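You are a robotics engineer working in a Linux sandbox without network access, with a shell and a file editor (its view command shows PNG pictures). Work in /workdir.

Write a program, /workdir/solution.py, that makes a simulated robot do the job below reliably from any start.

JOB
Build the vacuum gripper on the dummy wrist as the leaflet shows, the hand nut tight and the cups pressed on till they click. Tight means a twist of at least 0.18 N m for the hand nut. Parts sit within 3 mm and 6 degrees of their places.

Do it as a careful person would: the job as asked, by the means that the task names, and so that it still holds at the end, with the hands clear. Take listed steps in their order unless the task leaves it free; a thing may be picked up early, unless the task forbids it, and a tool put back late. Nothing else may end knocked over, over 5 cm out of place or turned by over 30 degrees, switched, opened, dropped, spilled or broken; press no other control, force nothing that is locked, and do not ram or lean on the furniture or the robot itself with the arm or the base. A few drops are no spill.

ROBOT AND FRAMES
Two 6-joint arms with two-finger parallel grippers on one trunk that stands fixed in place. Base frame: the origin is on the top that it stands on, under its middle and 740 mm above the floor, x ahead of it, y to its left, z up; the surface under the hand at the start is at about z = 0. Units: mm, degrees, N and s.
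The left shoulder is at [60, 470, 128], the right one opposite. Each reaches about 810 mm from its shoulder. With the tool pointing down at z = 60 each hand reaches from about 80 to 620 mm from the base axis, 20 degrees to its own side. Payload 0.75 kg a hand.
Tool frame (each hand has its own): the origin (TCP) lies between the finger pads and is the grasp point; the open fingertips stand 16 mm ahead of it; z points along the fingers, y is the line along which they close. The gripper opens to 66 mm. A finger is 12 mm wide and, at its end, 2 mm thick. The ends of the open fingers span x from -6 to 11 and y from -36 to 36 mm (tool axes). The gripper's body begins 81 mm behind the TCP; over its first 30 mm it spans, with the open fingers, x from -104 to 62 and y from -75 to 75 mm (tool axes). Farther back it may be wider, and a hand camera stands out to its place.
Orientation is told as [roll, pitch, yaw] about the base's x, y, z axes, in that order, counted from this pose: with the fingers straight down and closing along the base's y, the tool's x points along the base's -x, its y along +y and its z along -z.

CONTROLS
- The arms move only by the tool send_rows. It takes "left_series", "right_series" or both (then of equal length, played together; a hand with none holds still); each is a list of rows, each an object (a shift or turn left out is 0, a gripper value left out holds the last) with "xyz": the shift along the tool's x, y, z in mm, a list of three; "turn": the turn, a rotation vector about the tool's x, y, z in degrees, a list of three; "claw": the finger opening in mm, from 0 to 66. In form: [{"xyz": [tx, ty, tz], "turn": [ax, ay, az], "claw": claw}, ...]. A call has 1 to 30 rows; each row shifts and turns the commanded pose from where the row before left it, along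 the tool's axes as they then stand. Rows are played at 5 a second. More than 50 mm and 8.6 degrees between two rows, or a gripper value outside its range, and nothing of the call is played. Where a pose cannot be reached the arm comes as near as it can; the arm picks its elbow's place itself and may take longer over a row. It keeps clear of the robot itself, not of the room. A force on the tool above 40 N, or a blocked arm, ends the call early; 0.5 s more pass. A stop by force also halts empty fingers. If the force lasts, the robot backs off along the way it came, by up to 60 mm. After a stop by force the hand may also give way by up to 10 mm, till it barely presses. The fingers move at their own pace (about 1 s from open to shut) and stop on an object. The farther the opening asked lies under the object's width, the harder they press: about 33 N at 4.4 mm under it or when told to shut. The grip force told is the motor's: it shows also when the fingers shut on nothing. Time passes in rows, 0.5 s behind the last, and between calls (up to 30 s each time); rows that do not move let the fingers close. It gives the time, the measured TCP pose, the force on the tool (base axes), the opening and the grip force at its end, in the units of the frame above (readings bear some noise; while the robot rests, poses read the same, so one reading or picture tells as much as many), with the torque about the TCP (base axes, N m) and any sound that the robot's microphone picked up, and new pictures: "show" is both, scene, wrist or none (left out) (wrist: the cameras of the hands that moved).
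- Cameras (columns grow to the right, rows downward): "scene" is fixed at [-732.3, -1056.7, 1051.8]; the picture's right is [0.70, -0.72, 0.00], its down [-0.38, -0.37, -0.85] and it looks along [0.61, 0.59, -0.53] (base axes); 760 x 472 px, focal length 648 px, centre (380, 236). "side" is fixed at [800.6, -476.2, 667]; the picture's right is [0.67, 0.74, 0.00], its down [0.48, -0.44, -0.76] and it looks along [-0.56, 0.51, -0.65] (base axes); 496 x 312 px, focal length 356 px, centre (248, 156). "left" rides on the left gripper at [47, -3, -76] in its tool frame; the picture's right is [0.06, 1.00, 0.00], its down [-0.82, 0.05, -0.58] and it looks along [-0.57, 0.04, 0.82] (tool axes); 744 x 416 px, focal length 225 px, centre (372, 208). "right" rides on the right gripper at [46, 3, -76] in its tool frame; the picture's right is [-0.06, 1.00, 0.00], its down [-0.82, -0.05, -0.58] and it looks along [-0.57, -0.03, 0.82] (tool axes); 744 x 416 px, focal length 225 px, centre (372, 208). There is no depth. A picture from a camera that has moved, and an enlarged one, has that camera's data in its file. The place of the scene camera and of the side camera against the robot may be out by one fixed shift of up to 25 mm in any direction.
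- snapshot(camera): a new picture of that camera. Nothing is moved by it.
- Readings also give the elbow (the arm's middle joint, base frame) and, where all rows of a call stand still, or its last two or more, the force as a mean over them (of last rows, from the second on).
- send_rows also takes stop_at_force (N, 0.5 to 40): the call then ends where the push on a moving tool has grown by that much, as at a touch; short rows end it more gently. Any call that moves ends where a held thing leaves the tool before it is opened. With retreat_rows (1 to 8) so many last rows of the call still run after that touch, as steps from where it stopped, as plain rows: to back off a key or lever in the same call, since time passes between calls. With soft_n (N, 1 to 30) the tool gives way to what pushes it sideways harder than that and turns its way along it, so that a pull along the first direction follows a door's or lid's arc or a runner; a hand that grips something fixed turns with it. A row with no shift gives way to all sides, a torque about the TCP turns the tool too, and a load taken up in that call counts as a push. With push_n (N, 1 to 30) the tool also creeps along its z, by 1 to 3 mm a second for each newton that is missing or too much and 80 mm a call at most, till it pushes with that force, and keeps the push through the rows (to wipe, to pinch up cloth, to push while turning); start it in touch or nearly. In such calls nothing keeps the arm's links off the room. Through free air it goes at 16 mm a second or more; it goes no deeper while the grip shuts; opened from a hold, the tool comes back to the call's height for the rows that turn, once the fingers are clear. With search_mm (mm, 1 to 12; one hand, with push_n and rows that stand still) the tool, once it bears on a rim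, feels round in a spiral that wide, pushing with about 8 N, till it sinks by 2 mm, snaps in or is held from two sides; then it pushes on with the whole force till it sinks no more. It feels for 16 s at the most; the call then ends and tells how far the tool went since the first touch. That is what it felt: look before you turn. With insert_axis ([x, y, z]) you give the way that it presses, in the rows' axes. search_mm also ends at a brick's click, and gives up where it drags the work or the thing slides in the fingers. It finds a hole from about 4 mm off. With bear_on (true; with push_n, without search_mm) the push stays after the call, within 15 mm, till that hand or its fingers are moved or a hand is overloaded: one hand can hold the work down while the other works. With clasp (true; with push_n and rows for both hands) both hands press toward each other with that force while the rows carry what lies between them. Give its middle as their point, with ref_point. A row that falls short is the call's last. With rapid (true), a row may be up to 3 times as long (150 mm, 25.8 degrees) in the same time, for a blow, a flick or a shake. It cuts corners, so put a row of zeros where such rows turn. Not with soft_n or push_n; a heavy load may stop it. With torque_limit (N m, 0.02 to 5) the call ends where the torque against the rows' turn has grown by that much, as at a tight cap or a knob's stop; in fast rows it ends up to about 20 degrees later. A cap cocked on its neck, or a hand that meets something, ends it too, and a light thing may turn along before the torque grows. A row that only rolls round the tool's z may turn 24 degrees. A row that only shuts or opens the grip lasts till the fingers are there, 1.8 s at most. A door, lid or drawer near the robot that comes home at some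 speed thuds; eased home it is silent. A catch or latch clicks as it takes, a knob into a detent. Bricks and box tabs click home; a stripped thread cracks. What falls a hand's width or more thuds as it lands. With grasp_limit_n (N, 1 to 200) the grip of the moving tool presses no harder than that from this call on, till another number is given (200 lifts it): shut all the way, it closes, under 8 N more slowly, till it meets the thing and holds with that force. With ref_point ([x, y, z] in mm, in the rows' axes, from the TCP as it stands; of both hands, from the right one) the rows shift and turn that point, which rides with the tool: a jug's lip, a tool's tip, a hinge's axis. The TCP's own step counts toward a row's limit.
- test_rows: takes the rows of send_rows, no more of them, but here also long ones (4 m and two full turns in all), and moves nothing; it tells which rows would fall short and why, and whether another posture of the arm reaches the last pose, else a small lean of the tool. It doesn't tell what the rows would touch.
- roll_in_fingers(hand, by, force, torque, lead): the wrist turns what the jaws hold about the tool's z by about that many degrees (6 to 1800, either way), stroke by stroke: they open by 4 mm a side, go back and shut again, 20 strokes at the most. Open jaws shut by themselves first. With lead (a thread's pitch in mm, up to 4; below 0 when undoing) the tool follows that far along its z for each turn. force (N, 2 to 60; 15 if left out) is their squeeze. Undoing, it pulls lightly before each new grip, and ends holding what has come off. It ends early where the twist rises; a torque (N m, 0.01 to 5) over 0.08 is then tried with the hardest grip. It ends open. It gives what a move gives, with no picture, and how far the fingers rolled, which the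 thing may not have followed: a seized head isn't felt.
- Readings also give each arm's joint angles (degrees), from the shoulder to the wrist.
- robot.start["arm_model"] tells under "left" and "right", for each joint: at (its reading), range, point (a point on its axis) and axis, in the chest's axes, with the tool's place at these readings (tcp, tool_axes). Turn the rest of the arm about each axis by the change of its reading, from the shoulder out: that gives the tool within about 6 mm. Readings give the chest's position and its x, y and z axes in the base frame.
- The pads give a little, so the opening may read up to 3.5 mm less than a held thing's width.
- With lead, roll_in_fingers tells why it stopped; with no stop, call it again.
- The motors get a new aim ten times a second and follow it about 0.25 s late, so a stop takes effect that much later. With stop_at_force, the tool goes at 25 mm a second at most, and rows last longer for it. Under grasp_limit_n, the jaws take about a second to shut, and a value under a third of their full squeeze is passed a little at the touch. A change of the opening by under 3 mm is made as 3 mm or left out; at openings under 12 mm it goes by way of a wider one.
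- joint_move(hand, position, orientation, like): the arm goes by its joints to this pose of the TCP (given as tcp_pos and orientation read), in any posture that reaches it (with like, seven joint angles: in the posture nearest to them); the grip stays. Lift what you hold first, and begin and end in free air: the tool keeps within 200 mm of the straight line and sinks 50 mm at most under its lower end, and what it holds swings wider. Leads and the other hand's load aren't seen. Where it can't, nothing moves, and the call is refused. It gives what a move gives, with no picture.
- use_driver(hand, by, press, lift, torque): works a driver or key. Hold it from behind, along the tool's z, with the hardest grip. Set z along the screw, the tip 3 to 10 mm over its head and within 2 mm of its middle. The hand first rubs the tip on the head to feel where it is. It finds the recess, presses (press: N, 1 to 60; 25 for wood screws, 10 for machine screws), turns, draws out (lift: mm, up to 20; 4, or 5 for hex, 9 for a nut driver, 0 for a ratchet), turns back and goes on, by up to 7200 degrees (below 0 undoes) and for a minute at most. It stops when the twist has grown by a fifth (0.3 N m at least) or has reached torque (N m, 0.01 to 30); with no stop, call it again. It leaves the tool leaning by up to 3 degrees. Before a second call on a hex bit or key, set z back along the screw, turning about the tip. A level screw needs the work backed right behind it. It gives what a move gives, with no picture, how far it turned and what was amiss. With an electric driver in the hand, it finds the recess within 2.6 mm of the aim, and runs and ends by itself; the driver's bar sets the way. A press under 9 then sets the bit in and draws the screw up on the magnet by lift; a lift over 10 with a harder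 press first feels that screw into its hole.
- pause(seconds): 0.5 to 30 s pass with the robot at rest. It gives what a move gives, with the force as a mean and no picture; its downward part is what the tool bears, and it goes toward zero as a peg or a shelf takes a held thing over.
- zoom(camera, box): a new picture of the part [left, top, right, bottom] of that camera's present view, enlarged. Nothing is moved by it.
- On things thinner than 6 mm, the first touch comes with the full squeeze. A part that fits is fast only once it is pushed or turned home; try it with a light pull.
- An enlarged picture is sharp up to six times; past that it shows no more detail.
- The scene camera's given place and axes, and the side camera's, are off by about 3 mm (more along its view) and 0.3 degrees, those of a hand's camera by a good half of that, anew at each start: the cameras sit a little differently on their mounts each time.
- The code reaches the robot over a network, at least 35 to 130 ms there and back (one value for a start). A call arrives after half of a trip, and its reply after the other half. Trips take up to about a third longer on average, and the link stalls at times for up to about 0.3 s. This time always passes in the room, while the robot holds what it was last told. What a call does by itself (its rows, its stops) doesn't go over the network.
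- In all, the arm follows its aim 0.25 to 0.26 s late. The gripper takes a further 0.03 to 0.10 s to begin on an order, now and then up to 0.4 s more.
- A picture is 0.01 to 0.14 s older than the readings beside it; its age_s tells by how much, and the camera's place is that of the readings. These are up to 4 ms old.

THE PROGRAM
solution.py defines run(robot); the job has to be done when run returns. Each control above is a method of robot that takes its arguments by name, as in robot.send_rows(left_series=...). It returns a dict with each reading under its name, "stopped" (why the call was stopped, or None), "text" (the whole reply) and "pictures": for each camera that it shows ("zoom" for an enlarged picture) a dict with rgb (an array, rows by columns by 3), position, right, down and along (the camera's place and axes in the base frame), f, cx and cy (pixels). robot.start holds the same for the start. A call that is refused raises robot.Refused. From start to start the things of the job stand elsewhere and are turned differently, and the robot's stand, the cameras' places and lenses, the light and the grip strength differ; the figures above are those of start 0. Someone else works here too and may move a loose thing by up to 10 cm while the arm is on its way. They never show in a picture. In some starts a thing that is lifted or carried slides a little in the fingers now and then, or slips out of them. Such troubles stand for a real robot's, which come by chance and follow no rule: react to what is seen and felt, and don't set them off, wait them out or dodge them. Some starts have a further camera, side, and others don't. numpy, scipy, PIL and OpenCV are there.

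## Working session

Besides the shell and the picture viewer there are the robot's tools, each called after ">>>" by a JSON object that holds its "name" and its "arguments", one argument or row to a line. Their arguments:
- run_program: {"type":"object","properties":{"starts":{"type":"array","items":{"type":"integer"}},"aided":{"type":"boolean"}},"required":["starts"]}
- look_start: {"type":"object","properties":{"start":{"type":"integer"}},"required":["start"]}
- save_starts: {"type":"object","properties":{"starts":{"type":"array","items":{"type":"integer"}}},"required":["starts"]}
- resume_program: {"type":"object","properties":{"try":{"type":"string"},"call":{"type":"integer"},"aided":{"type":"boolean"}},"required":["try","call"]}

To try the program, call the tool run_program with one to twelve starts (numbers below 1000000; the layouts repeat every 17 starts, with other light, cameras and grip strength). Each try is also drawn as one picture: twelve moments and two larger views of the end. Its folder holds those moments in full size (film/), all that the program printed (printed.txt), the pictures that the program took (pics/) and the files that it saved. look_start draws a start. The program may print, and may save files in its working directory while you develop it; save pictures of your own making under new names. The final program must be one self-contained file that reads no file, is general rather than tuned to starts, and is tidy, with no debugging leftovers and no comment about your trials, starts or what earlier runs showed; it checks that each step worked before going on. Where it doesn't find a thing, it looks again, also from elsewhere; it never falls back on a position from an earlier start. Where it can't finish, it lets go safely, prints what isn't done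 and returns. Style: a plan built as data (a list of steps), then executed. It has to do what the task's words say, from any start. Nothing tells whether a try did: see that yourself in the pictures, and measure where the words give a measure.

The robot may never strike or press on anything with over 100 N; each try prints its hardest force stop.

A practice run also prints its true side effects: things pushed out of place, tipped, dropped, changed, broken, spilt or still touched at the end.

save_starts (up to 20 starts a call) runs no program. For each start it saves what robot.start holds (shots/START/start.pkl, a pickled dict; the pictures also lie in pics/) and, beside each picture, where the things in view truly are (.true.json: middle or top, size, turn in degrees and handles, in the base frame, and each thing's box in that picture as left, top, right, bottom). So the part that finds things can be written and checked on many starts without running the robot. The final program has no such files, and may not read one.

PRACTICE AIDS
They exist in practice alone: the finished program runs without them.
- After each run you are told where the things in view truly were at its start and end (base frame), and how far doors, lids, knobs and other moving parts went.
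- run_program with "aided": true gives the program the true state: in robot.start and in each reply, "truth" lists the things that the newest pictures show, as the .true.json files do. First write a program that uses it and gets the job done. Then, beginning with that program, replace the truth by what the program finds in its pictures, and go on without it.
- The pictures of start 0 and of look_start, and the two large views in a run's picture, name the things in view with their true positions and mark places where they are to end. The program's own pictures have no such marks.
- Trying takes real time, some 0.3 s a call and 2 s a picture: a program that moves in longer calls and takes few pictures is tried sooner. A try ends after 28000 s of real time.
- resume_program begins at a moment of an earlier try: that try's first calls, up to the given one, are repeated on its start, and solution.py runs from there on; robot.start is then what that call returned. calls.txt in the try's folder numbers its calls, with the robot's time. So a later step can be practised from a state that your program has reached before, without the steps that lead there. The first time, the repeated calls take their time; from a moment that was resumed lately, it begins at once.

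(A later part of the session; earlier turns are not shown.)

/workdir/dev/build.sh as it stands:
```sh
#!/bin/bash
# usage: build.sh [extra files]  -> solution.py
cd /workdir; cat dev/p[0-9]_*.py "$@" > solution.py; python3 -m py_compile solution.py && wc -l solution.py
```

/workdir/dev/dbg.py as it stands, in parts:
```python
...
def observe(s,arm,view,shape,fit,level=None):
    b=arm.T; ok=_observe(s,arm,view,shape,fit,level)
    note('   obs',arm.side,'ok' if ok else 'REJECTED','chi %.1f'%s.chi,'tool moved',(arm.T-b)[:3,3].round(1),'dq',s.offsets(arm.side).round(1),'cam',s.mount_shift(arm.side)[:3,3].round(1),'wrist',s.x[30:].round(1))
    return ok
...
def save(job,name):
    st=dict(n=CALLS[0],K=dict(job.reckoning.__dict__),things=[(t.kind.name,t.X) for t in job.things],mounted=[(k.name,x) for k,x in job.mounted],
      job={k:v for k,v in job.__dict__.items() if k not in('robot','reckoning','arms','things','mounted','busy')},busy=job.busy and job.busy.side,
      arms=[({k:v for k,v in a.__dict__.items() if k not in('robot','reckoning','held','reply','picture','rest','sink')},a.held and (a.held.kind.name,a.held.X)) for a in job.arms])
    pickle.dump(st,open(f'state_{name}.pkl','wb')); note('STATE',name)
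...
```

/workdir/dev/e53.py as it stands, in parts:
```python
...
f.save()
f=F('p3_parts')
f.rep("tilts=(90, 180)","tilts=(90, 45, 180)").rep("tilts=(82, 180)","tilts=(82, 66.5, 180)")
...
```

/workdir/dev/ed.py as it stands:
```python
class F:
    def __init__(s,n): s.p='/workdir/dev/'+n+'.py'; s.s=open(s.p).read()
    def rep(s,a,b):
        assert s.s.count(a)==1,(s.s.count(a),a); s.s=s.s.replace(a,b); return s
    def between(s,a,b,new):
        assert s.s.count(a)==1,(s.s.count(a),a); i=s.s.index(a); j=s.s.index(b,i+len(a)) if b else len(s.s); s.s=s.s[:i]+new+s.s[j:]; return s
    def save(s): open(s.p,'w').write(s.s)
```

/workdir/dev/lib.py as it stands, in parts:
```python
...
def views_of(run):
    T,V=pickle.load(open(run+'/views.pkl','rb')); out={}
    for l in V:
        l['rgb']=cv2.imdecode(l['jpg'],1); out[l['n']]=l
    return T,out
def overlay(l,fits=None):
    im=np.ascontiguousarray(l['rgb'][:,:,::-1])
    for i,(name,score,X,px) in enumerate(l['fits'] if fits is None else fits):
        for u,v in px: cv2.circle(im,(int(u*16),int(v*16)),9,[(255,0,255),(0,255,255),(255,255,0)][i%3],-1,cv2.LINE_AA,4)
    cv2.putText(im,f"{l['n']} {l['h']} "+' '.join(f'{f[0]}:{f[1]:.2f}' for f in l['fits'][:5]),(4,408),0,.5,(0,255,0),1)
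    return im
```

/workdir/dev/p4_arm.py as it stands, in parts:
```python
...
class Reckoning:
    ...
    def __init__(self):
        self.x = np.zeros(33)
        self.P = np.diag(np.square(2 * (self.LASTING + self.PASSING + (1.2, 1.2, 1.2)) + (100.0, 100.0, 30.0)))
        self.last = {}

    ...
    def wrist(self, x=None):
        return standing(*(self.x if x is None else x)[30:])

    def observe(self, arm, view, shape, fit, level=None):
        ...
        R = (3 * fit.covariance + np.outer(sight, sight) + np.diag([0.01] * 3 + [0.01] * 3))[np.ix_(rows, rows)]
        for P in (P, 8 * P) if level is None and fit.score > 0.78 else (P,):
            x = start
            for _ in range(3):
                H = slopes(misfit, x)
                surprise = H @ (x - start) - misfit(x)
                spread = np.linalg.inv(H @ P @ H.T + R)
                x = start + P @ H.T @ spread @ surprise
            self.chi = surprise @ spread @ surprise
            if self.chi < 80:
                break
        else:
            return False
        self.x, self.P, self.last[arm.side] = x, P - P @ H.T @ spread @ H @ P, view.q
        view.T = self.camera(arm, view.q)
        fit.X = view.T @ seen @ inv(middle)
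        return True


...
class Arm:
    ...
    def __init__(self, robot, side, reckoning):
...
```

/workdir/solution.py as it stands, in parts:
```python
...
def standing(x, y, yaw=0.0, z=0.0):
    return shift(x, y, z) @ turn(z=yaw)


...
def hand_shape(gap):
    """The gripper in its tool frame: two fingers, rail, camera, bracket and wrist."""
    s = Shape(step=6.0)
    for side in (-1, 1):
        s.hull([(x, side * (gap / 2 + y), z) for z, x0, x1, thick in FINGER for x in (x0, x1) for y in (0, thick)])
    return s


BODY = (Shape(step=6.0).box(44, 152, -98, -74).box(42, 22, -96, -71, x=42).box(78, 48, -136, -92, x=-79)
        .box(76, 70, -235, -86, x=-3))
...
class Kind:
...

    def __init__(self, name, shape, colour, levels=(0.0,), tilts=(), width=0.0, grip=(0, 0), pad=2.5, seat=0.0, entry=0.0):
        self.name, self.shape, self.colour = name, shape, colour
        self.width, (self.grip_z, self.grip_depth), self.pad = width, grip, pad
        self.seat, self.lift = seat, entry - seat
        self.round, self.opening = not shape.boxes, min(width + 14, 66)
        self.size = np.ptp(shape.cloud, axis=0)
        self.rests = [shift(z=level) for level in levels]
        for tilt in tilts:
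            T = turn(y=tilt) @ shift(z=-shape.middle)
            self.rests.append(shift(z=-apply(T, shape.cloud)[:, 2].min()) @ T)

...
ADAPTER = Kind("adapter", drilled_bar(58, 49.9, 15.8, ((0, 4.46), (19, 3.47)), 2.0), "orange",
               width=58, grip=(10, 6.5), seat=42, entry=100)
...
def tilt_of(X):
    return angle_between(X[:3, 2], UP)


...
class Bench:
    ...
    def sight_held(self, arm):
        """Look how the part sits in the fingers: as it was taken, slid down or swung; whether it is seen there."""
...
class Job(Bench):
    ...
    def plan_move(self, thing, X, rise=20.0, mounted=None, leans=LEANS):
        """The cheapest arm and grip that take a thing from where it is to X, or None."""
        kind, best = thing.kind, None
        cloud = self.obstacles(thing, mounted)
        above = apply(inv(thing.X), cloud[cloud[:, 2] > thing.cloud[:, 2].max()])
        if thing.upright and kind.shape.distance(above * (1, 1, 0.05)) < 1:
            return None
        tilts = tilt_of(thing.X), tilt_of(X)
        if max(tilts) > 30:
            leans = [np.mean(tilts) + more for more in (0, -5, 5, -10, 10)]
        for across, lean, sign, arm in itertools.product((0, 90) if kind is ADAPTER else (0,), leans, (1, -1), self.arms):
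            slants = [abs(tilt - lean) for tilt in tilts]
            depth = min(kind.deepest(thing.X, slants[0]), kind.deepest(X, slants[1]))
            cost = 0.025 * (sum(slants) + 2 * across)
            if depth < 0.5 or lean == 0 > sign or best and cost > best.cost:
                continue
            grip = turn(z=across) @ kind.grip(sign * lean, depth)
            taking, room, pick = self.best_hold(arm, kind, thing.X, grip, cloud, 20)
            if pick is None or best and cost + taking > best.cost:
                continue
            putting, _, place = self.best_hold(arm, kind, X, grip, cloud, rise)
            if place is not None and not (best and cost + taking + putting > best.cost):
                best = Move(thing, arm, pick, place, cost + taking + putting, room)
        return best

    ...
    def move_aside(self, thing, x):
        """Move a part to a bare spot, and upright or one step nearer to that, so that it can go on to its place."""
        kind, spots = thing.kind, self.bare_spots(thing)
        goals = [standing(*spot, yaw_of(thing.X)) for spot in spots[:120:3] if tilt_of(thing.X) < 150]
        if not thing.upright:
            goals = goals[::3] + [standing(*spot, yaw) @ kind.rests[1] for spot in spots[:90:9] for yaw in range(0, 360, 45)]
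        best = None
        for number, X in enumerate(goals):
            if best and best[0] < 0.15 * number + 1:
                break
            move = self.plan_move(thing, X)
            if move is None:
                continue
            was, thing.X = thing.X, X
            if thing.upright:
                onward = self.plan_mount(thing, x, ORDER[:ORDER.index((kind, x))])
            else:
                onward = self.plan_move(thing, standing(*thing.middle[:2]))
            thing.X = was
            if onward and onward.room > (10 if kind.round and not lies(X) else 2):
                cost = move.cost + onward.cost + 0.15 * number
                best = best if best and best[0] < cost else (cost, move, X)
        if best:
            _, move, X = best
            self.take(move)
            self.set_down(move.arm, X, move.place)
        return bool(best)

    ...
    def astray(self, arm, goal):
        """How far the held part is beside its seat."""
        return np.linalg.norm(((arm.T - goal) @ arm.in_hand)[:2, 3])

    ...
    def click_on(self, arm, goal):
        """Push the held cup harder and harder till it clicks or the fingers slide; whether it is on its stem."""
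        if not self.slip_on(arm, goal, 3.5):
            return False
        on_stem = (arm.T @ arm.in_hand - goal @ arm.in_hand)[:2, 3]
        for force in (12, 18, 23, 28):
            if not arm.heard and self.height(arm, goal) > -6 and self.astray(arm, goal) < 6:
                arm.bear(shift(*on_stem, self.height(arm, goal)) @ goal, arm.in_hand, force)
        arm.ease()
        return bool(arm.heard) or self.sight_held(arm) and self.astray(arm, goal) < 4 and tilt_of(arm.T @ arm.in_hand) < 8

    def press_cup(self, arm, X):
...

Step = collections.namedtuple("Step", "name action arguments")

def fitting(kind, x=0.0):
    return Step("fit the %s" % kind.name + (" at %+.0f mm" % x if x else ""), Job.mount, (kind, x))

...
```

```bash
cd /workdir && cp -r dev dev_bak_e53 && cat > dev/e54.py <<'EOF'
import sys; sys.path.insert(0,'/workdir/dev')
from ed import F
f=F('p4_arm') if 'self.chi' in open('/workdir/dev/p4_arm.py').read() else F('p3_parts')
f.rep('''            self.chi = surprise @ spread @ surprise
            if self.chi < 80:
''','''            if surprise @ spread @ surprise < 80:
''').save()
F('dbg').rep("'chi %.1f'%s.chi,","").save()
F('p3_parts').rep('''    def __init__(self, name, shape, colour, levels=(0.0,), tilts=(), width=0.0, grip=(0, 0), pad=2.5, seat=0.0, entry=0.0):
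''','''    def __init__(self, name, shape, colour, levels=(0.0,), tilts=(), width=0.0, grip=(0, 0), pad=2.5,
                 seat=0.0, entry=0.0):
''').rep('''    """The gripper in its tool frame: two fingers, rail, camera, bracket and wrist."""
''','''    """The two fingers in the tool frame."""
''').rep('''BODY = (Shape''','''# the rest of the gripper: rail, camera, bracket and wrist
BODY = (Shape''').save()
F('p7_job').rep('''        for across, lean, sign, arm in itertools.product((0, 90) if kind is ADAPTER else (0,), leans, (1, -1), self.arms):
''','''        ways = (0, 90) if kind is ADAPTER else (0,)
        for across, lean, sign, arm in itertools.product(ways, leans, (1, -1), self.arms):
''').rep('''            goals = goals[::3] + [standing(*spot, yaw) @ kind.rests[1] for spot in spots[:90:9] for yaw in range(0, 360, 45)]
''','''            goals = goals[::3] + [standing(*spot, yaw) @ kind.rests[1]
                                  for spot in spots[:90:9] for yaw in range(0, 360, 45)]
''').rep('''        return bool(arm.heard) or self.sight_held(arm) and self.astray(arm, goal) < 4 and tilt_of(arm.T @ arm.in_hand) < 8
''','''        if arm.heard:
            return True
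        return self.sight_held(arm) and self.astray(arm, goal) < 4 and tilt_of(arm.T @ arm.in_hand) < 8
''').rep('''"name action arguments")

def fitting''','''"name action arguments")


def fitting''').save()
EOF
python3 dev/e54.py && dev/build.sh && awk 'length>120{print FILENAME": "FNR": "length}' solution.py; python3 -m pyflakes solution.py 2>&1 | head; python3 -m pycodestyle --max-line-length=120 solution.py 2>&1 | head; dev/build.sh dev/dbg.py
```

```text
1779 solution.py
python3.13: No module named pyflakes
python3.13: No module named pycodestyle
1901 solution.py
```

>>> {"name": "run_program", "arguments": {
  "starts": [239,250,251,252,253,254,255,256,257,258,259,260]
}}

```text
start 239: the program ran to its end; ended at 764 s after 484 calls; force stops 0; side effects: none; picture: runs/040_start239/film.png
truly, at the start (base frame, mm): wrist adapter middle [164.0, 85.0, 8.0], turned 65.0 degrees; vacuum manifold middle [430.0, 340.0, 11.0], turned -25.0 degrees; cup stem middle [159.0, -8.0, 26.0], turned 66.0 degrees; cup stem middle [219.0, -317.0, 26.0], turned -50.0 degrees; cup stem middle [416.0, -287.0, 26.0], turned 116.0 degrees; cup stem middle [260.0, -348.0, 26.0], turned -58.0 degrees; clamp strip middle [260.0, 257.0, 18.0], turned -93.0 degrees; hand nut middle [319.0, -119.0, 9.0], turned 153.0 degrees; suction cup middle [253.0, -172.0, 12.0], turned 145.0 degrees; suction cup middle [446.0, 59.0, 12.0], turned 28.0 degrees; suction cup middle [395.0, -60.0, 12.0], turned 108.0 degrees; suction cup middle [414.0, -116.0, 12.0], turned 171.0 degrees; stem holder middle [355.0, -255.0, 9.0], turned -90.0 degrees; strip rest middle [260.0, 257.0, 7.0], turned -93.0 degrees; leaflet middle [619.0, -11.0, 133.0], turned -86.0 degrees
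truly, at the end (base frame, mm): wrist adapter middle [305.0, -20.0, 50.0], turned 90.0 degrees; vacuum manifold middle [305.0, -20.0, 69.0], turned -90.0 degrees; cup stem middle [306.0, -67.0, 93.0], turned -47.0 degrees; cup stem middle [306.0, -107.0, 93.0], turned 142.0 degrees; clamp strip middle [306.0, -20.0, 88.0], turned -90.0 degrees; hand nut middle [305.0, -20.0, 101.0], turned -84.0 degrees; suction cup middle [306.0, -67.0, 122.0], turned -170.0 degrees; suction cup middle [306.0, 67.0, 122.0], turned 17.0 degrees; suction cup middle [306.0, -107.0, 122.0], turned -163.0 degrees; suction cup middle [306.0, 27.0, 122.0], turned 52.0 degrees; strip rest middle [260.0, 257.0, 7.0], turned -93.0 degrees; stem holder middle [355.0, -255.0, 9.0], turned -90.0 degrees
[484] The vacuum gripper is built.

start 250: the program ran to its end; ended at 833 s after 532 calls; force stops 0; side effects: none; picture: runs/040_start250/film.png
truly, at the start (base frame, mm): wrist adapter middle [404.0, 80.0, 8.0], turned 115.0 degrees; vacuum manifold middle [382.0, 307.0, 11.0], turned 58.0 degrees; cup stem middle [386.0, -152.0, 26.0], turned -136.0 degrees; cup stem middle [513.0, -277.0, 26.0], turned -54.0 degrees; cup stem middle [90.0, -151.0, 26.0], turned -172.0 degrees; cup stem middle [411.0, -91.0, 26.0], turned -36.0 degrees; clamp strip middle [265.0, 315.0, 18.0], turned -90.0 degrees; hand nut middle [136.0, 193.0, 9.0], turned -120.0 degrees; suction cup middle [208.0, -68.0, 12.0], turned 176.0 degrees; suction cup middle [292.0, 80.0, 12.0], turned 138.0 degrees; suction cup middle [446.0, -278.0, 12.0], turned -32.0 degrees; suction cup middle [236.0, -357.0, 12.0], turned 70.0 degrees; stem holder middle [355.0, -255.0, 9.0], turned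 -90.0 degrees; leaflet middle [584.0, 1.0, 133.0], turned -86.0 degrees; strip rest middle [265.0, 315.0, 7.0], turned -90.0 degrees
truly, at the end (base frame, mm): wrist adapter middle [305.0, -20.0, 50.0], turned 90.0 degrees; vacuum manifold middle [305.0, -20.0, 69.0], turned -90.0 degrees; cup stem middle [306.0, 26.0, 93.0], turned -113.0 degrees; cup stem middle [305.0, -107.0, 93.0], turned -75.0 degrees; cup stem middle [306.0, 66.0, 93.0], turned -136.0 degrees; cup stem middle [306.0, -68.0, 93.0], turned -15.0 degrees; clamp strip middle [306.0, -21.0, 88.0], turned -90.0 degrees; hand nut middle [305.0, -20.0, 101.0], turned 2.0 degrees; suction cup middle [306.0, 26.0, 122.0], turned -123.0 degrees; suction cup middle [306.0, 66.0, 122.0], turned 109.0 degrees; suction cup middle [305.0, -107.0, 122.0], turned 60.0 degrees; suction cup middle [306.0, -68.0, 122.0], turned 101.0 degrees; strip rest middle [265.0, 315.0, 7.0], turned -90.0 degrees; stem holder middle [355.0, -255.0, 9.0], turned -90.0 degrees
[502] fit the cup at -87 mm: the cup is no longer where it was
[532] The vacuum gripper is built.

start 251: the program ran to its end; ended at 881 s after 572 calls; force stops 0; side effects: none; picture: runs/040_start251/film.png
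truly, at the start (base frame, mm): wrist adapter middle [193.0, 11.0, 8.0], turned 166.0 degrees; vacuum manifold middle [463.0, 232.0, 11.0], turned 14.0 degrees; cup stem middle [245.0, -151.0, 26.0], turned -168.0 degrees; cup stem middle [374.0, -182.0, 26.0], turned 166.0 degrees; cup stem middle [319.0, -181.0, 26.0], turned -111.0 degrees; cup stem middle [168.0, -81.0, 26.0], turned 173.0 degrees; clamp strip middle [219.0, 194.0, 18.0], turned -117.0 degrees; hand nut middle [502.0, 320.0, 9.0], turned 128.0 degrees; suction cup middle [523.0, -356.0, 12.0], turned -111.0 degrees; suction cup middle [193.0, -262.0, 12.0], turned 26.0 degrees; suction cup middle [289.0, -395.0, 12.0], turned 52.0 degrees; suction cup middle [155.0, -207.0, 12.0], turned 57.0 degrees; strip rest middle [219.0, 194.0, 7.0], turned -117.0 degrees; stem holder middle [355.0, -305.0, 9.0], turned -90.0 degrees; leaflet middle [609.0, -89.0, 133.0], turned -75.0 degrees
truly, at the end (base frame, mm): wrist adapter middle [305.0, -70.0, 50.0], turned -90.0 degrees; vacuum manifold middle [305.0, -70.0, 69.0], turned -90.0 degrees; cup stem middle [304.0, -157.0, 93.0], turned 74.0 degrees; cup stem middle [304.0, -117.0, 93.0], turned -169.0 degrees; cup stem middle [305.0, -23.0, 93.0], turned -105.0 degrees; cup stem middle [305.0, 17.0, 93.0], turned -166.0 degrees; clamp strip middle [305.0, -71.0, 88.0], turned 90.0 degrees; hand nut middle [305.0, -70.0, 101.0], turned -163.0 degrees; suction cup middle [304.0, -117.0, 122.0], turned -52.0 degrees; suction cup middle [304.0, -157.0, 122.0], turned 13.0 degrees; suction cup middle [305.0, 17.0, 122.0], turned 95.0 degrees; suction cup middle [305.0, -23.0, 122.0], turned 73.0 degrees; stem holder middle [355.0, -305.0, 9.0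], turned -90.0 degrees; strip rest middle [219.0, 193.0, 7.0], turned -117.0 degrees
[319] fit the hand nut: the hand nut is no longer where it was
[448] fit the cup at +87 mm: the cup has shifted in the fingers
[572] The vacuum gripper is built.

start 252: the program ran to its end; ended at 758 s after 480 calls; force stops 0; side effects: none; picture: runs/040_start252/film.png
truly, at the start (base frame, mm): wrist adapter middle [287.0, -211.0, 8.0], turned -141.0 degrees; vacuum manifold middle [285.0, 127.0, 11.0], turned 111.0 degrees; cup stem middle [339.0, -47.0, 26.0], turned 110.0 degrees; cup stem middle [335.0, -326.0, 26.0], turned 32.0 degrees; cup stem middle [130.0, -363.0, 26.0], turned -156.0 degrees; cup stem middle [182.0, -278.0, 26.0], turned -89.0 degrees; clamp strip middle [136.0, 206.0, 18.0], turned -100.0 degrees; hand nut middle [13.0, -207.0, 9.0], turned -162.0 degrees; suction cup middle [187.0, 11.0, 12.0], turned -108.0 degrees; suction cup middle [285.0, -57.0, 12.0], turned -73.0 degrees; suction cup middle [91.0, -190.0, 12.0], turned -104.0 degrees; suction cup middle [83.0, -131.0, 12.0], turned -118.0 degrees; leaflet middle [518.0, -188.0, 133.0], turned -103.0 degrees; stem holder middle [255.0, -355.0, 9.0], turned -90.0 degrees; strip rest middle [136.0, 206.0, 7.0], turned -100.0 degrees
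truly, at the end (base frame, mm): wrist adapter middle [205.0, -120.0, 50.0], turned -90.0 degrees; vacuum manifold middle [205.0, -120.0, 69.0], turned 90.0 degrees; cup stem middle [205.0, -33.0, 93.0], turned 133.0 degrees; cup stem middle [205.0, -167.0, 93.0], turned 46.0 degrees; cup stem middle [206.0, -207.0, 93.0], turned -125.0 degrees; cup stem middle [205.0, -73.0, 93.0], turned -75.0 degrees; clamp strip middle [205.0, -121.0, 88.0], turned 90.0 degrees; hand nut middle [205.0, -120.0, 101.0], turned -70.0 degrees; suction cup middle [205.0, -167.0, 122.0], turned -107.0 degrees; suction cup middle [206.0, -207.0, 122.0], turned -12.0 degrees; suction cup middle [205.0, -33.0, 122.0], turned -117.0 degrees; suction cup middle [205.0, -73.0, 122.0], turned -102.0 degrees; stem holder middle [255.0, -355.0, 9.0], turned -90.0 degrees; strip rest middle [137.0, 206.0, 7.0], turned -100.0 degrees; leaflet middle [518.0, -188.0, 133.0], turned -103.0 degrees
[480] The vacuum gripper is built.

start 253: the program ran to its end; ended at 730 s after 492 calls; force stops 0; side effects: none; picture: runs/040_start253/film.png
truly, at the start (base frame, mm): wrist adapter middle [179.0, 100.0, 8.0], turned -179.0 degrees; vacuum manifold middle [350.0, 232.0, 11.0], turned -57.0 degrees; cup stem middle [349.0, -337.0, 26.0], turned -93.0 degrees; cup stem middle [164.0, -246.0, 26.0], turned -141.0 degrees; cup stem middle [401.0, 13.0, 26.0], turned 5.0 degrees; cup stem middle [159.0, -178.0, 7.0], turned -66.0 degrees; clamp strip middle [111.0, 227.0, 18.0], turned -87.0 degrees; hand nut middle [251.0, 79.0, 9.0], turned 120.0 degrees; suction cup middle [391.0, -108.0, 12.0], turned 0.0 degrees; suction cup middle [114.0, -272.0, 12.0], turned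 175.0 degrees; suction cup middle [117.0, -42.0, 12.0], turned 120.0 degrees; suction cup middle [322.0, -250.0, 12.0], turned -49.0 degrees; leaflet middle [572.0, 26.0, 133.0], turned -80.0 degrees; stem holder middle [229.0, -231.0, 9.0], turned -96.0 degrees; strip rest middle [111.0, 227.0, 7.0], turned -87.0 degrees
truly, at the end (base frame, mm): wrist adapter middle [255.0, -20.0, 50.0], turned 90.0 degrees; vacuum manifold middle [255.0, -20.0, 69.0], turned -90.0 degrees; cup stem middle [255.0, -67.0, 93.0], turned -51.0 degrees; cup stem middle [255.0, 27.0, 93.0], turned -135.0 degrees; cup stem middle [255.0, 67.0, 93.0], turned -15.0 degrees; cup stem middle [255.0, -107.0, 93.0], turned -35.0 degrees; clamp strip middle [254.0, -20.0, 88.0], turned -90.0 degrees; hand nut middle [255.0, -20.0, 101.0], turned -165.0 degrees; suction cup middle [255.0, 27.0, 122.0], turned 45.0 degrees; suction cup middle [255.0, -107.0, 122.0], turned -169.0 degrees; suction cup middle [255.0, 67.0, 122.0], turned 121.0 degrees; suction cup middle [255.0, -67.0, 122.0], turned -33.0 degrees; stem holder middle [229.0, -231.0, 9.0], turned -96.0 degrees; strip rest middle [111.0, 227.0, 7.0], turned -87.0 degrees
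[492] The vacuum gripper is built.

start 254: the program ran to its end; ended at 795 s after 522 calls; force stops 0; side effects: none; picture: runs/040_start254/film.png
truly, at the start (base frame, mm): wrist adapter middle [37.0, 228.0, 8.0], turned 142.0 degrees; vacuum manifold middle [296.0, 213.0, 11.0], turned -175.0 degrees; cup stem middle [370.0, -247.0, 26.0], turned -175.0 degrees; cup stem middle [109.0, -210.0, 26.0], turned 32.0 degrees; cup stem middle [410.0, 113.0, 26.0], turned -102.0 degrees; cup stem middle [205.0, -133.0, 26.0], turned -133.0 degrees; clamp strip middle [259.0, 402.0, 18.0], turned -87.0 degrees; hand nut middle [80.0, 60.0, 9.0], turned 46.0 degrees; suction cup middle [338.0, 69.0, 12.0], turned -171.0 degrees; suction cup middle [157.0, 122.0, 12.0], turned 150.0 degrees; suction cup middle [208.0, -226.0, 12.0], turned 175.0 degrees; suction cup middle [58.0, -257.0, 12.0], turned -50.0 degrees; strip rest middle [259.0, 402.0, 7.0], turned -87.0 degrees; stem holder middle [305.0, -205.0, 9.0], turned -90.0 degrees
truly, at the end (base frame, mm): wrist adapter middle [255.0, 30.0, 50.0], turned 89.0 degrees; vacuum manifold middle [255.0, 30.0, 69.0], turned 89.0 degrees; cup stem middle [254.0, -17.0, 93.0], turned -165.0 degrees; cup stem middle [256.0, 77.0, 93.0], turned 45.0 degrees; cup stem middle [257.0, 117.0, 93.0], turned -105.0 degrees; cup stem middle [253.0, -57.0, 93.0], turned -117.0 degrees; clamp strip middle [256.0, 29.0, 88.0], turned -91.0 degrees; hand nut middle [255.0, 30.0, 101.0], turned -172.0 degrees; suction cup middle [256.0, 77.0, 122.0], turned 69.0 degrees; suction cup middle [257.0, 117.0, 122.0], turned 165.0 degrees; suction cup middle [253.0, -57.0, 122.0], turned -154.0 degrees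; suction cup middle [254.0, -17.0, 122.0], turned -85.0 degrees; strip rest middle [259.0, 402.0, 7.0], turned -87.0 degrees; stem holder middle [305.0, -205.0, 9.0], turned -90.0 degrees
[389] fit the cup at +87 mm: the cup is no longer where it was
[454] fit the cup at -47 mm: the cup has shifted in the fingers
[522] The vacuum gripper is built.

start 255: the program ran to its end; ended at 935 s after 581 calls; force stops 0; side effects: none; picture: runs/040_start255/film.png
truly, at the start (base frame, mm): wrist adapter middle [412.0, 288.0, 8.0], turned 140.0 degrees; vacuum manifold middle [181.0, 36.0, 11.0], turned -58.0 degrees; cup stem middle [300.0, 116.0, 26.0], turned 91.0 degrees; cup stem middle [419.0, -260.0, 26.0], turned 11.0 degrees; cup stem middle [460.0, 18.0, 26.0], turned 150.0 degrees; cup stem middle [419.0, -360.0, 26.0], turned 84.0 degrees; clamp strip middle [328.0, 343.0, 18.0], turned -94.0 degrees; hand nut middle [201.0, 388.0, 9.0], turned -151.0 degrees; suction cup middle [430.0, 71.0, 12.0], turned 102.0 degrees; suction cup middle [140.0, -189.0, 12.0], turned -1.0 degrees; suction cup middle [362.0, -39.0, 12.0], turned -64.0 degrees; suction cup middle [433.0, -138.0, 12.0], turned -120.0 degrees; stem holder middle [355.0, -205.0, 9.0], turned -90.0 degrees; strip rest middle [328.0, 343.0, 7.0], turned -94.0 degrees; leaflet middle [600.0, 106.0, 133.0], turned -92.0 degrees
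truly, at the end (base frame, mm): wrist adapter middle [305.0, 30.0, 50.0], turned 90.0 degrees; vacuum manifold middle [305.0, 30.0, 69.0], turned -90.0 degrees; cup stem middle [305.0, 117.0, 93.0], turned 87.0 degrees; cup stem middle [305.0, 77.0, 93.0], turned 73.0 degrees; cup stem middle [305.0, -57.0, 93.0], turned 104.0 degrees; cup stem middle [305.0, -17.0, 93.0], turned 134.0 degrees; clamp strip middle [305.0, 29.0, 88.0], turned -90.0 degrees; hand nut middle [305.0, 30.0, 101.0], turned -60.0 degrees; suction cup middle [305.0, 117.0, 122.0], turned 86.0 degrees; suction cup middle [305.0, 77.0, 122.0], turned -18.0 degrees; suction cup middle [305.0, -57.0, 122.0], turned -144.0 degrees; suction cup middle [305.0, -17.0, 122.0], turned -106.0 degrees; strip rest middle [328.0, 343.0, 7.0], turned -94.0 degrees; stem holder middle [355.0, -205.0, 9.0], turned -90.0 degrees
[124] fit the manifold: the manifold is no longer where it was
[581] The vacuum gripper is built.

start 256: the program ran to its end; ended at 747 s after 476 calls; force stops 0; side effects: none; picture: runs/040_start256/film.png
truly, at the start (base frame, mm): wrist adapter middle [164.0, 85.0, 8.0], turned 65.0 degrees; vacuum manifold middle [430.0, 340.0, 11.0], turned -25.0 degrees; cup stem middle [159.0, -8.0, 26.0], turned 66.0 degrees; cup stem middle [219.0, -317.0, 26.0], turned -50.0 degrees; cup stem middle [416.0, -287.0, 26.0], turned 116.0 degrees; cup stem middle [260.0, -348.0, 26.0], turned -58.0 degrees; clamp strip middle [260.0, 257.0, 18.0], turned -93.0 degrees; hand nut middle [319.0, -119.0, 9.0], turned 153.0 degrees; suction cup middle [253.0, -172.0, 12.0], turned 145.0 degrees; suction cup middle [446.0, 59.0, 12.0], turned 28.0 degrees; suction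 cup middle [395.0, -60.0, 12.0], turned 108.0 degrees; suction cup middle [414.0, -116.0, 12.0], turned 171.0 degrees; strip rest middle [260.0, 257.0, 7.0], turned -93.0 degrees; stem holder middle [355.0, -255.0, 9.0], turned -90.0 degrees; leaflet middle [619.0, -11.0, 133.0], turned -86.0 degrees
truly, at the end (base frame, mm): wrist adapter middle [305.0, -20.0, 50.0], turned 90.0 degrees; vacuum manifold middle [305.0, -20.0, 69.0], turned -90.0 degrees; cup stem middle [305.0, 67.0, 93.0], turned 75.0 degrees; cup stem middle [305.0, -67.0, 93.0], turned -43.0 degrees; cup stem middle [305.0, -107.0, 93.0], turned 142.0 degrees; cup stem middle [305.0, 27.0, 93.0], turned -19.0 degrees; clamp strip middle [305.0, -20.0, 88.0], turned -90.0 degrees; hand nut middle [305.0, -20.0, 101.0], turned -100.0 degrees; suction cup middle [305.0, -107.0, 122.0], turned 40.0 degrees; suction cup middle [305.0, 67.0, 122.0], turned 20.0 degrees; suction cup middle [305.0, -67.0, 122.0], turned 138.0 degrees; suction cup middle [305.0, 27.0, 122.0], turned 52.0 degrees; strip rest middle [259.0, 257.0, 7.0], turned -93.0 degrees; stem holder middle [355.0, -255.0, 9.0], turned -90.0 degrees
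[476] The vacuum gripper is built.

start 257: the program ran to its end; ended at 730 s after 515 calls; force stops 0; side effects: none; picture: runs/040_start257/film.png
truly, at the start (base frame, mm): wrist adapter middle [121.0, 72.0, 8.0], turned -54.0 degrees; vacuum manifold middle [356.0, 200.0, 11.0], turned 94.0 degrees; cup stem middle [351.0, -248.0, 26.0], turned -167.0 degrees; cup stem middle [341.0, -153.0, 26.0], turned 10.0 degrees; cup stem middle [236.0, -284.0, 26.0], turned 100.0 degrees; cup stem middle [293.0, -218.0, 26.0], turned -45.0 degrees; clamp strip middle [235.0, 229.0, 18.0], turned -122.0 degrees; hand nut middle [135.0, -89.0, 9.0], turned 50.0 degrees; suction cup middle [190.0, -353.0, 12.0], turned -88.0 degrees; suction cup middle [115.0, -299.0, 12.0], turned -136.0 degrees; suction cup middle [435.0, -238.0, 12.0], turned 32.0 degrees; suction cup middle [210.0, -224.0, 12.0], turned -55.0 degrees; stem holder middle [305.0, -355.0, 9.0], turned -90.0 degrees; strip rest middle [235.0, 229.0, 7.0], turned -122.0 degrees; leaflet middle [575.0, -163.0, 133.0], turned -90.0 degrees
truly, at the end (base frame, mm): wrist adapter middle [255.0, -120.0, 50.0], turned -90.0 degrees; vacuum manifold middle [255.0, -120.0, 69.0], turned -89.0 degrees; cup stem middle [256.0, -167.0, 93.0], turned -134.0 degrees; cup stem middle [257.0, -207.0, 93.0], turned 46.0 degrees; cup stem middle [255.0, -73.0, 93.0], turned 114.0 degrees; cup stem middle [254.0, -33.0, 93.0], turned -44.0 degrees; clamp strip middle [256.0, -121.0, 88.0], turned 91.0 degrees; hand nut middle [255.0, -120.0, 101.0], turned 166.0 degrees; suction cup middle [257.0, -207.0, 122.0], turned -73.0 degrees; suction cup middle [256.0, -167.0, 122.0], turned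 -179.0 degrees; suction cup middle [255.0, -73.0, 122.0], turned -11.0 degrees; suction cup middle [254.0, -33.0, 122.0], turned 49.0 degrees; stem holder middle [305.0, -355.0, 9.0], turned -90.0 degrees; strip rest middle [235.0, 229.0, 7.0], turned -122.0 degrees; leaflet middle [575.0, -163.0, 133.0], turned -90.0 degrees
[515] The vacuum gripper is built.

start 258: the program ran to its end; ended at 806 s after 507 calls; force stops 0; side effects: none; picture: runs/040_start258/film.png
truly, at the start (base frame, mm): wrist adapter middle [387.0, 24.0, 8.0], turned 160.0 degrees; vacuum manifold middle [141.0, 168.0, 11.0], turned 80.0 degrees; cup stem middle [297.0, -461.0, 26.0], turned -101.0 degrees; cup stem middle [191.0, -202.0, 26.0], turned 11.0 degrees; cup stem middle [420.0, -171.0, 26.0], turned 93.0 degrees; cup stem middle [349.0, -169.0, 26.0], turned -92.0 degrees; clamp strip middle [302.0, 194.0, 18.0], turned -88.0 degrees; hand nut middle [251.0, 36.0, 9.0], turned 105.0 degrees; suction cup middle [229.0, -123.0, 12.0], turned -41.0 degrees; suction cup middle [218.0, -365.0, 12.0], turned 155.0 degrees; suction cup middle [456.0, -321.0, 12.0], turned -141.0 degrees; suction cup middle [332.0, -538.0, 12.0], turned -116.0 degrees; stem holder middle [355.0, -305.0, 9.0], turned -90.0 degrees; strip rest middle [302.0, 194.0, 7.0], turned -88.0 degrees; leaflet middle [597.0, 15.0, 133.0], turned -95.0 degrees
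truly, at the end (base frame, mm): wrist adapter middle [305.0, -70.0, 50.0], turned 91.0 degrees; vacuum manifold middle [305.0, -70.0, 69.0], turned 91.0 degrees; cup stem middle [304.0, 17.0, 93.0], turned 15.0 degrees; cup stem middle [306.0, -117.0, 93.0], turned 105.0 degrees; cup stem middle [306.0, -157.0, 93.0], turned -14.0 degrees; clamp strip middle [306.0, -71.0, 88.0], turned -90.0 degrees; hand nut middle [305.0, -70.0, 101.0], turned 168.0 degrees; suction cup middle [306.0, -157.0, 122.0], turned -124.0 degrees; suction cup middle [306.0, -117.0, 122.0], turned 156.0 degrees; suction cup middle [305.0, -23.0, 122.0], turned -65.0 degrees; suction cup middle [304.0, 17.0, 122.0], turned -41.0 degrees; stem holder middle [355.0, -305.0, 9.0], turned -90.0 degrees; strip rest middle [301.0, 194.0, 7.0], turned -88.0 degrees
[507] The vacuum gripper is built.

start 259: the program ran to its end; ended at 907 s after 543 calls; force stops 0; side effects: none; picture: runs/040_start259/film.png
truly, at the start (base frame, mm): wrist adapter middle [109.0, 48.0, 8.0], turned 179.0 degrees; vacuum manifold middle [383.0, 265.0, 11.0], turned 95.0 degrees; cup stem middle [224.0, -199.0, 26.0], turned 7.0 degrees; cup stem middle [459.0, -267.0, 26.0], turned 17.0 degrees; cup stem middle [439.0, -318.0, 26.0], turned 139.0 degrees; cup stem middle [411.0, -101.0, 26.0], turned -28.0 degrees; clamp strip middle [271.0, 303.0, 18.0], turned -85.0 degrees; hand nut middle [414.0, 36.0, 9.0], turned -141.0 degrees; suction cup middle [104.0, -305.0, 12.0], turned -174.0 degrees; suction cup middle [103.0, -236.0, 12.0], turned -108.0 degrees; suction cup middle [286.0, -431.0, 12.0], turned 2.0 degrees; suction cup middle [228.0, -430.0, 12.0], turned 158.0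 degrees; stem holder middle [355.0, -305.0, 9.0], turned -90.0 degrees; strip rest middle [271.0, 303.0, 7.0], turned -85.0 degrees; leaflet middle [605.0, -41.0, 133.0], turned -88.0 degrees
truly, at the end (base frame, mm): wrist adapter middle [305.0, -70.0, 50.0], turned -91.0 degrees; vacuum manifold middle [305.0, -70.0, 69.0], turned 90.0 degrees; cup stem middle [305.0, -23.0, 93.0], turned 15.0 degrees; cup stem middle [306.0, -157.0, 93.0], turned 34.0 degrees; cup stem middle [305.0, -117.0, 93.0], turned -171.0 degrees; cup stem middle [305.0, 17.0, 93.0], turned -14.0 degrees; clamp strip middle [306.0, -71.0, 88.0], turned 90.0 degrees; hand nut middle [305.0, -70.0, 101.0], turned 58.0 degrees; suction cup middle [306.0, -157.0, 122.0], turned -126.0 degrees; suction cup middle [305.0, 17.0, 122.0], turned -120.0 degrees; suction cup middle [305.0, -23.0, 122.0], turned 79.0 degrees; suction cup middle [305.0, -117.0, 122.0], turned 174.0 degrees; strip rest middle [271.0, 303.0, 7.0], turned -85.0 degrees; stem holder middle [355.0, -305.0, 9.0], turned -90.0 degrees
[114] fit the manifold: the move was stopped: stopped in row 8 (left hand): the held thing left the tool; the commanded pose is now the measured one
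[301] fit the hand nut: the move was stopped: stopped in row 30 (left hand): the held thing left the tool; the commanded pose is now the measured one
[354] fit the hand nut: the hand nut is no longer where it was
[513] fit the cup at -87 mm: the cup is no longer where it was
[543] The vacuum gripper is built.

start 260: the program ran to its end; ended at 682 s after 464 calls; force stops 0; side effects: none; picture: runs/040_start260/film.png
truly, at the start (base frame, mm): wrist adapter middle [281.0, 91.0, 8.0], turned -130.0 degrees; vacuum manifold middle [415.0, 215.0, 11.0], turned -173.0 degrees; cup stem middle [364.0, -239.0, 26.0], turned 131.0 degrees; cup stem middle [373.0, -173.0, 26.0], turned -24.0 degrees; cup stem middle [217.0, -397.0, 26.0], turned -146.0 degrees; cup stem middle [242.0, -236.0, 26.0], turned -59.0 degrees; clamp strip middle [215.0, 268.0, 18.0], turned -78.0 degrees; hand nut middle [278.0, -177.0, 9.0], turned 131.0 degrees; suction cup middle [378.0, 1.0, 12.0], turned -52.0 degrees; suction cup middle [396.0, -374.0, 12.0], turned -140.0 degrees; suction cup middle [85.0, -214.0, 12.0], turned 32.0 degrees; suction cup middle [384.0, -113.0, 12.0], turned 74.0 degrees; stem holder middle [305.0, -305.0, 9.0], turned -90.0 degrees; leaflet middle [564.0, -157.0, 133.0], turned -86.0 degrees; strip rest middle [215.0, 268.0, 7.0], turned -78.0 degrees
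truly, at the end (base frame, mm): wrist adapter middle [255.0, -70.0, 50.0], turned -90.0 degrees; vacuum manifold middle [255.0, -70.0, 69.0], turned -89.0 degrees; cup stem middle [256.0, -157.0, 93.0], turned -149.0 degrees; cup stem middle [256.0, -117.0, 93.0], turned -44.0 degrees; clamp strip middle [255.0, -71.0, 88.0], turned -89.0 degrees; hand nut middle [255.0, -70.0, 101.0], turned -101.0 degrees; suction cup middle [256.0, -157.0, 122.0], turned -21.0 degrees; suction cup middle [254.0, 17.0, 122.0], turned -94.0 degrees; suction cup middle [256.0, -117.0, 122.0], turned 4.0 degrees; suction cup middle [254.0, -23.0, 122.0], turned 119.0 degrees; stem holder middle [305.0, -305.0, 9.0], turned -90.0 degrees; strip rest middle [215.0, 268.0, 7.0], turned -78.0 degrees; leaflet middle [564.0, -157.0, 133.0], turned -86.0 degrees
[464] The vacuum gripper is built.
```

```bash
cd /workdir && dev/sm 040 && ls runs/040_start259 runs/040_start259/film | head -60
```

```text
040_start239: takes 13 snaps 4 searches 4 tw 0.30 0.32  other:  lowfits 0
040_start250: takes 15 snaps 4 searches 4 tw 0.33 0.33  other:  lowfits 0
040_start251: takes 16 snaps 4 searches 5 tw 0.33 0.31  other:  lowfits 0
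040_start252: takes 14 snaps 4 searches 1 tw 0.34 0.32  other:  lowfits 0
040_start253: takes 14 snaps 4 searches 1 tw 0.31 0.33  other:  lowfits 0
040_start254: takes 16 snaps 4 searches 1 tw 0.36 0.39  other:  lowfits 0
040_start255: takes 19 snaps 4 searches 1 tw 0.31 0.36  other:  lowfits 0
040_start256: takes 13 snaps 4 searches 0 tw 0.33 0.35  other:  lowfits 0
040_start257: takes 14 snaps 4 searches 0 tw 0.34 0.30  other:  lowfits 0
040_start258: takes 14 snaps 4 searches 2 tw 0.31 0.33  other:  lowfits 0
040_start259: takes 18 snaps 4 searches 0 tw 0.31 0.33  other:  1 heard: thud  lowfits 0
040_start260: takes 13 snaps 4 searches 1 tw 0.33 0.36  other:  lowfits 0
runs/040_start259:
calls.txt
film
film.png
follows.pkl
log.txt
pics
printed.txt
solution.py
state_adapter.pkl
state_clamp_strip.pkl
state_clear_the_hands.pkl
state_clear_the_site.pkl
state_cup+47.pkl
state_cup+87.pkl
state_cup-47.pkl
state_cup-87.pkl
state_find_the_dummy_wrist.pkl
state_find_the_leaflet.pkl
state_find_the_parts.pkl
state_hand_nut.pkl
state_manifold.pkl
state_stem+47.pkl
state_stem+87.pkl
state_stem-47.pkl
state_stem-87.pkl
state_tighten_the_hand_nut.pkl
views.pkl

runs/040_start259/film:
00_0s.png
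01_41s.png
02_78s.png
03_114s.png
04_166s.png
05_208s.png
06_293s.png
07_367s.png
08_522s.png
09_730s.png
10_810s.png
11_907s.png
```

View /workdir/runs/040_start259/film.png

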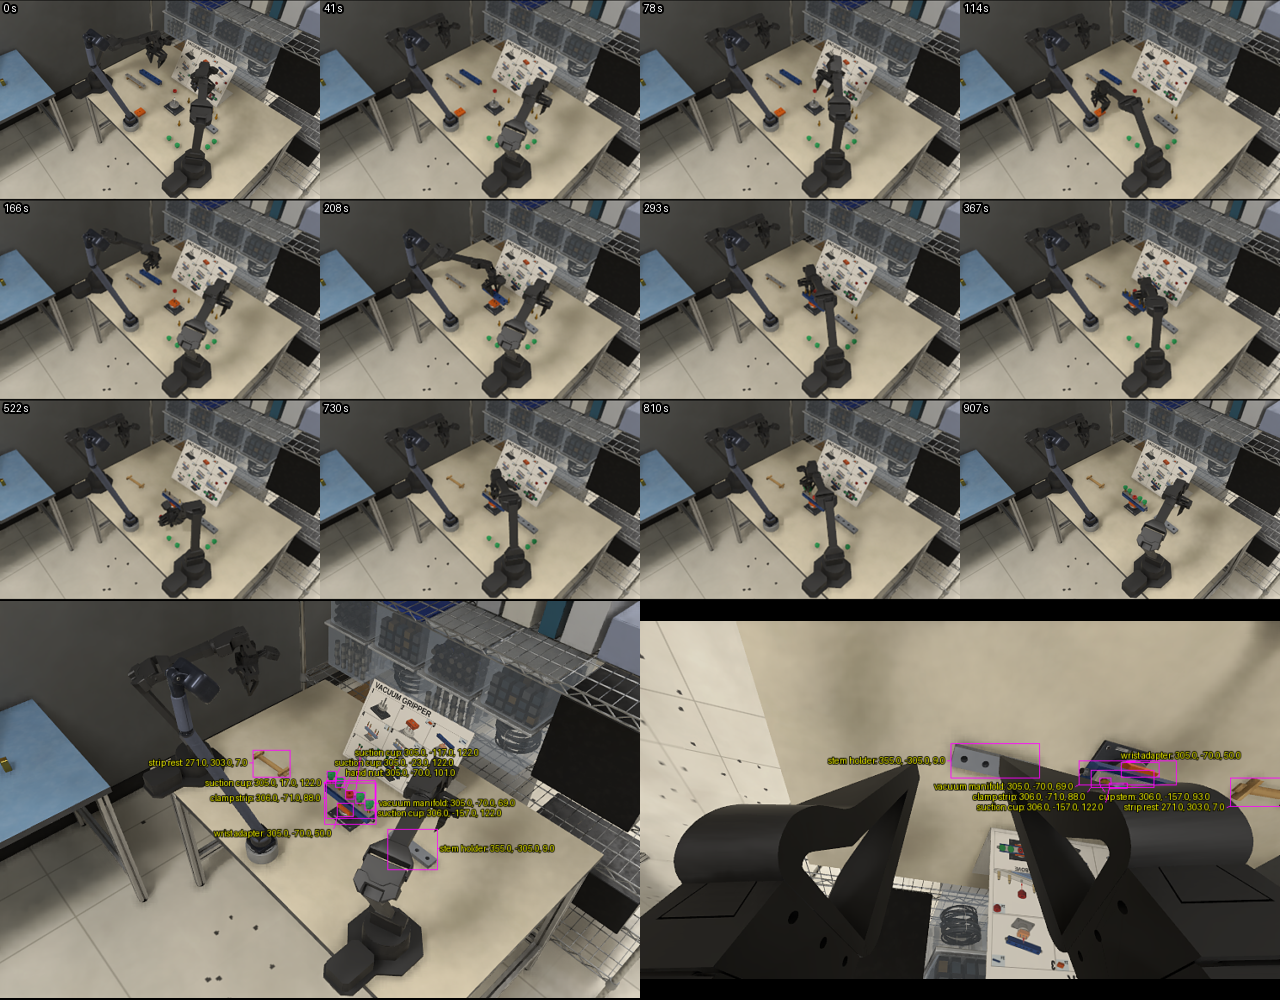

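```bash
cd /workdir && for r in 250 254 257; do echo == $r; grep ' roll q6' runs/040_start$r/log.txt | sed 's/ (.*gap/ gap/' | awk '{printf "%s:%s:%s ", $4,$5,$7} END{print ""}'; grep 'fit leaflet' runs/040_start$r/log.txt | cut -c1-100; done; cat dev/show.py; cat dev/dry.py
```

```text
== 250
154:False:0.04 -156:False:0.03 154:False:0.06 -155:False:0.04 154:False:0.00 -155:False:0.04 154:False:-0.02 -155:False:0.02 154:False:0.03 -155:False:-0.03 112:True:0.01 114:False:0.18 117:False:0.21 120:False:0.20 123:False:0.25 126:False:0.21 129:False:0.26 131:False:0.29 134:False:0.28 137:False:0.29 140:False:0.33 143:False:0.33 
[33]    fit leaflet score 0.86 n 336 (486.1 -1.7 6.0 | 3.6 tilt 0.6) moved [97.6 41.5  6.  -0.5  0.3
== 254
154:False:0.04 -155:False:-0.01 155:False:-0.00 -154:False:0.01 154:False:-0.01 -155:False:0.02 155:False:0.05 -155:False:0.02 154:False:0.03 -154:False:-0.02 102:True:0.01 104:False:0.18 107:False:0.17 110:False:0.19 113:False:0.16 116:False:0.18 120:False:0.09 122:False:0.18 125:False:0.19 128:False:0.20 131:False:0.25 134:False:0.24 137:False:0.28 139:False:0.28 143:False:0.28 145:False:0.28 148:False:0.29 151:False:0.36 154:False:0.39 
[33]    fit leaflet score 0.77 n 329 (470.2 -26.7 3.9 | -7.4 tilt 0.6) moved [93.2 12.2  3.9 -0.4  0
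== 257
155:False:0.03 -155:False:-0.01 154:False:0.05 -155:False:-0.04 155:False:0.03 -155:False:-0.01 155:False:0.01 -155:False:0.01 154:False:-0.00 -155:False:0.00 107:True:0.02 109:False:0.19 112:False:0.21 115:False:0.21 118:False:0.22 120:False:0.22 124:False:0.23 126:False:0.27 129:False:0.30 132:False:0.27 136:False:0.24 139:False:0.20 142:False:0.20 144:False:0.27 147:False:0.34 150:False:0.30 
[33]    fit leaflet score 0.85 n 327 (481.9 -166.6 4.4 | 0.7 tilt 1.4) moved [ 160.9 -110.7    4.4  
from dev.lib import *
run=glob.glob(f'runs/{sys.argv[1]}*')[0]; T,V=views_of(run); ns=sys.argv[2:]; raw='raw' in ns; w=next((int(a[1:]) for a in ns if a[0]=='w'),744); ns=[a for a in ns if a[0].isdigit()]
sel=[]
for a in ns:
    lo,hi=(a.split('-')*2)[:2]; sel+=[n for n in V if int(lo)<=n<=int(hi)]
mont([overlay(V[n],[] if raw else None) for n in sel],'pics/a.png',max(1,min(len(sel),1500//w)),w); print(sel)
from dev.st import *
import time
NAMES={'wrist adapter':ADAPTER,'vacuum manifold':MANIFOLD,'cup stem':STEM,'clamp strip':STRIP,'hand nut':NUT,'suction cup':CUP,'stem holder':HOLDER,'strip rest':REST}
def dry(s):
    job=state('029_start209/state_adapter.pkl'); job.tried=[]; job.things=[]; seen={}
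    for f in glob.glob(f'shots/{s}/pics/*.true.json'):
        for t in json.load(open(f))['things']: seen[t['name'],tuple(t['centre'])]=t
    for t in seen.values():
        x,y,z=t['centre']
        if t['name']=='leaflet': job.leaflet=standing(x,y,t['yaw']+90)@shift(-72)
        else: job.things.append(Thing(NAMES[t['name']],standing(x,y,t['yaw'],14 if t['name']=='clamp strip' else 0)))
        if t['name']=='stem holder': job.reckoning.x[30:]=x-50,y+235,90
    if s==15: job.reckoning.x[30:]=state('026_start15/state_adapter.pkl').reckoning.x[30:]
    out=[]
    def take(m):
        job.things.remove(m.thing); m.arm.held=m.thing
        out.append('%s%s %.0f/%.0f c%.1f r%.0f e%.0f'%(m.thing.kind.name.split()[-1][:3],m.arm.side[0].upper(),180-tilt_of(m.pick),180-tilt_of(m.place),m.cost,m.room,min(inverse(m.arm.side,m.pick)[2],inverse(m.arm.side,m.place)[2])))
    def set_down(arm,X,place): arm.held.X=X; job.things.append(arm.held); arm.held=None; out[-1]+=' ->(%.0f,%.0f)'%tuple(X[:2,3])
    def survey(*a): raise Trouble('survey')
    job.take,job.set_down,job.survey=take,set_down,survey; t=time.time()
    try:
        job.clear_site()
        for kind,x in ORDER: m=job.choose(kind,x); take(m); m.arm.held=None; job.mounted.append((kind,x))
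    except Trouble as e: out.append('FAIL '+kind.name+' '+str(e))
    print(s,job.reckoning.x[30:32].round(),'%.0fs'%(time.time()-t),len(out)-12,' | '.join(out),flush=True)
for s in sys.argv[1:]: dry(int(s))
```

```bash
cd /workdir && cat > /tmp/lf.py <<'EOF'
from dev.lib import *
ims=[]
for r in ('250','254','257','259'):
    T,V=views_of(glob.glob(f'runs/040_start{r}')[0])
    v=[v for v in V.values() if any(f[0]=='leaflet' for f in v['fits'])][0]
    im=overlay(v,[]); 
    p=[f for f in v['fits'] if f[0]=='leaflet'][0][3]
    lo=np.maximum(p.min(0)-5,0).astype(int); hi=(p.max(0)+5).astype(int)
    im=np.asarray(im)
    s=im.shape[1]/744
    c=im[int(lo[1]*s):int(hi[1]*s),int(lo[0]*s):int(hi[0]*s)]
    ims.append(cv2.resize(c,(700,460),interpolation=cv2.INTER_CUBIC))
from PIL import Image
Image.fromarray(np.vstack([np.hstack(ims[:2]),np.hstack(ims[2:])])).save('pics/a.png')
EOF
cp /tmp/lf.py dev/lf.py; dev/py dev/lf.py
```

```text
(no output)
```

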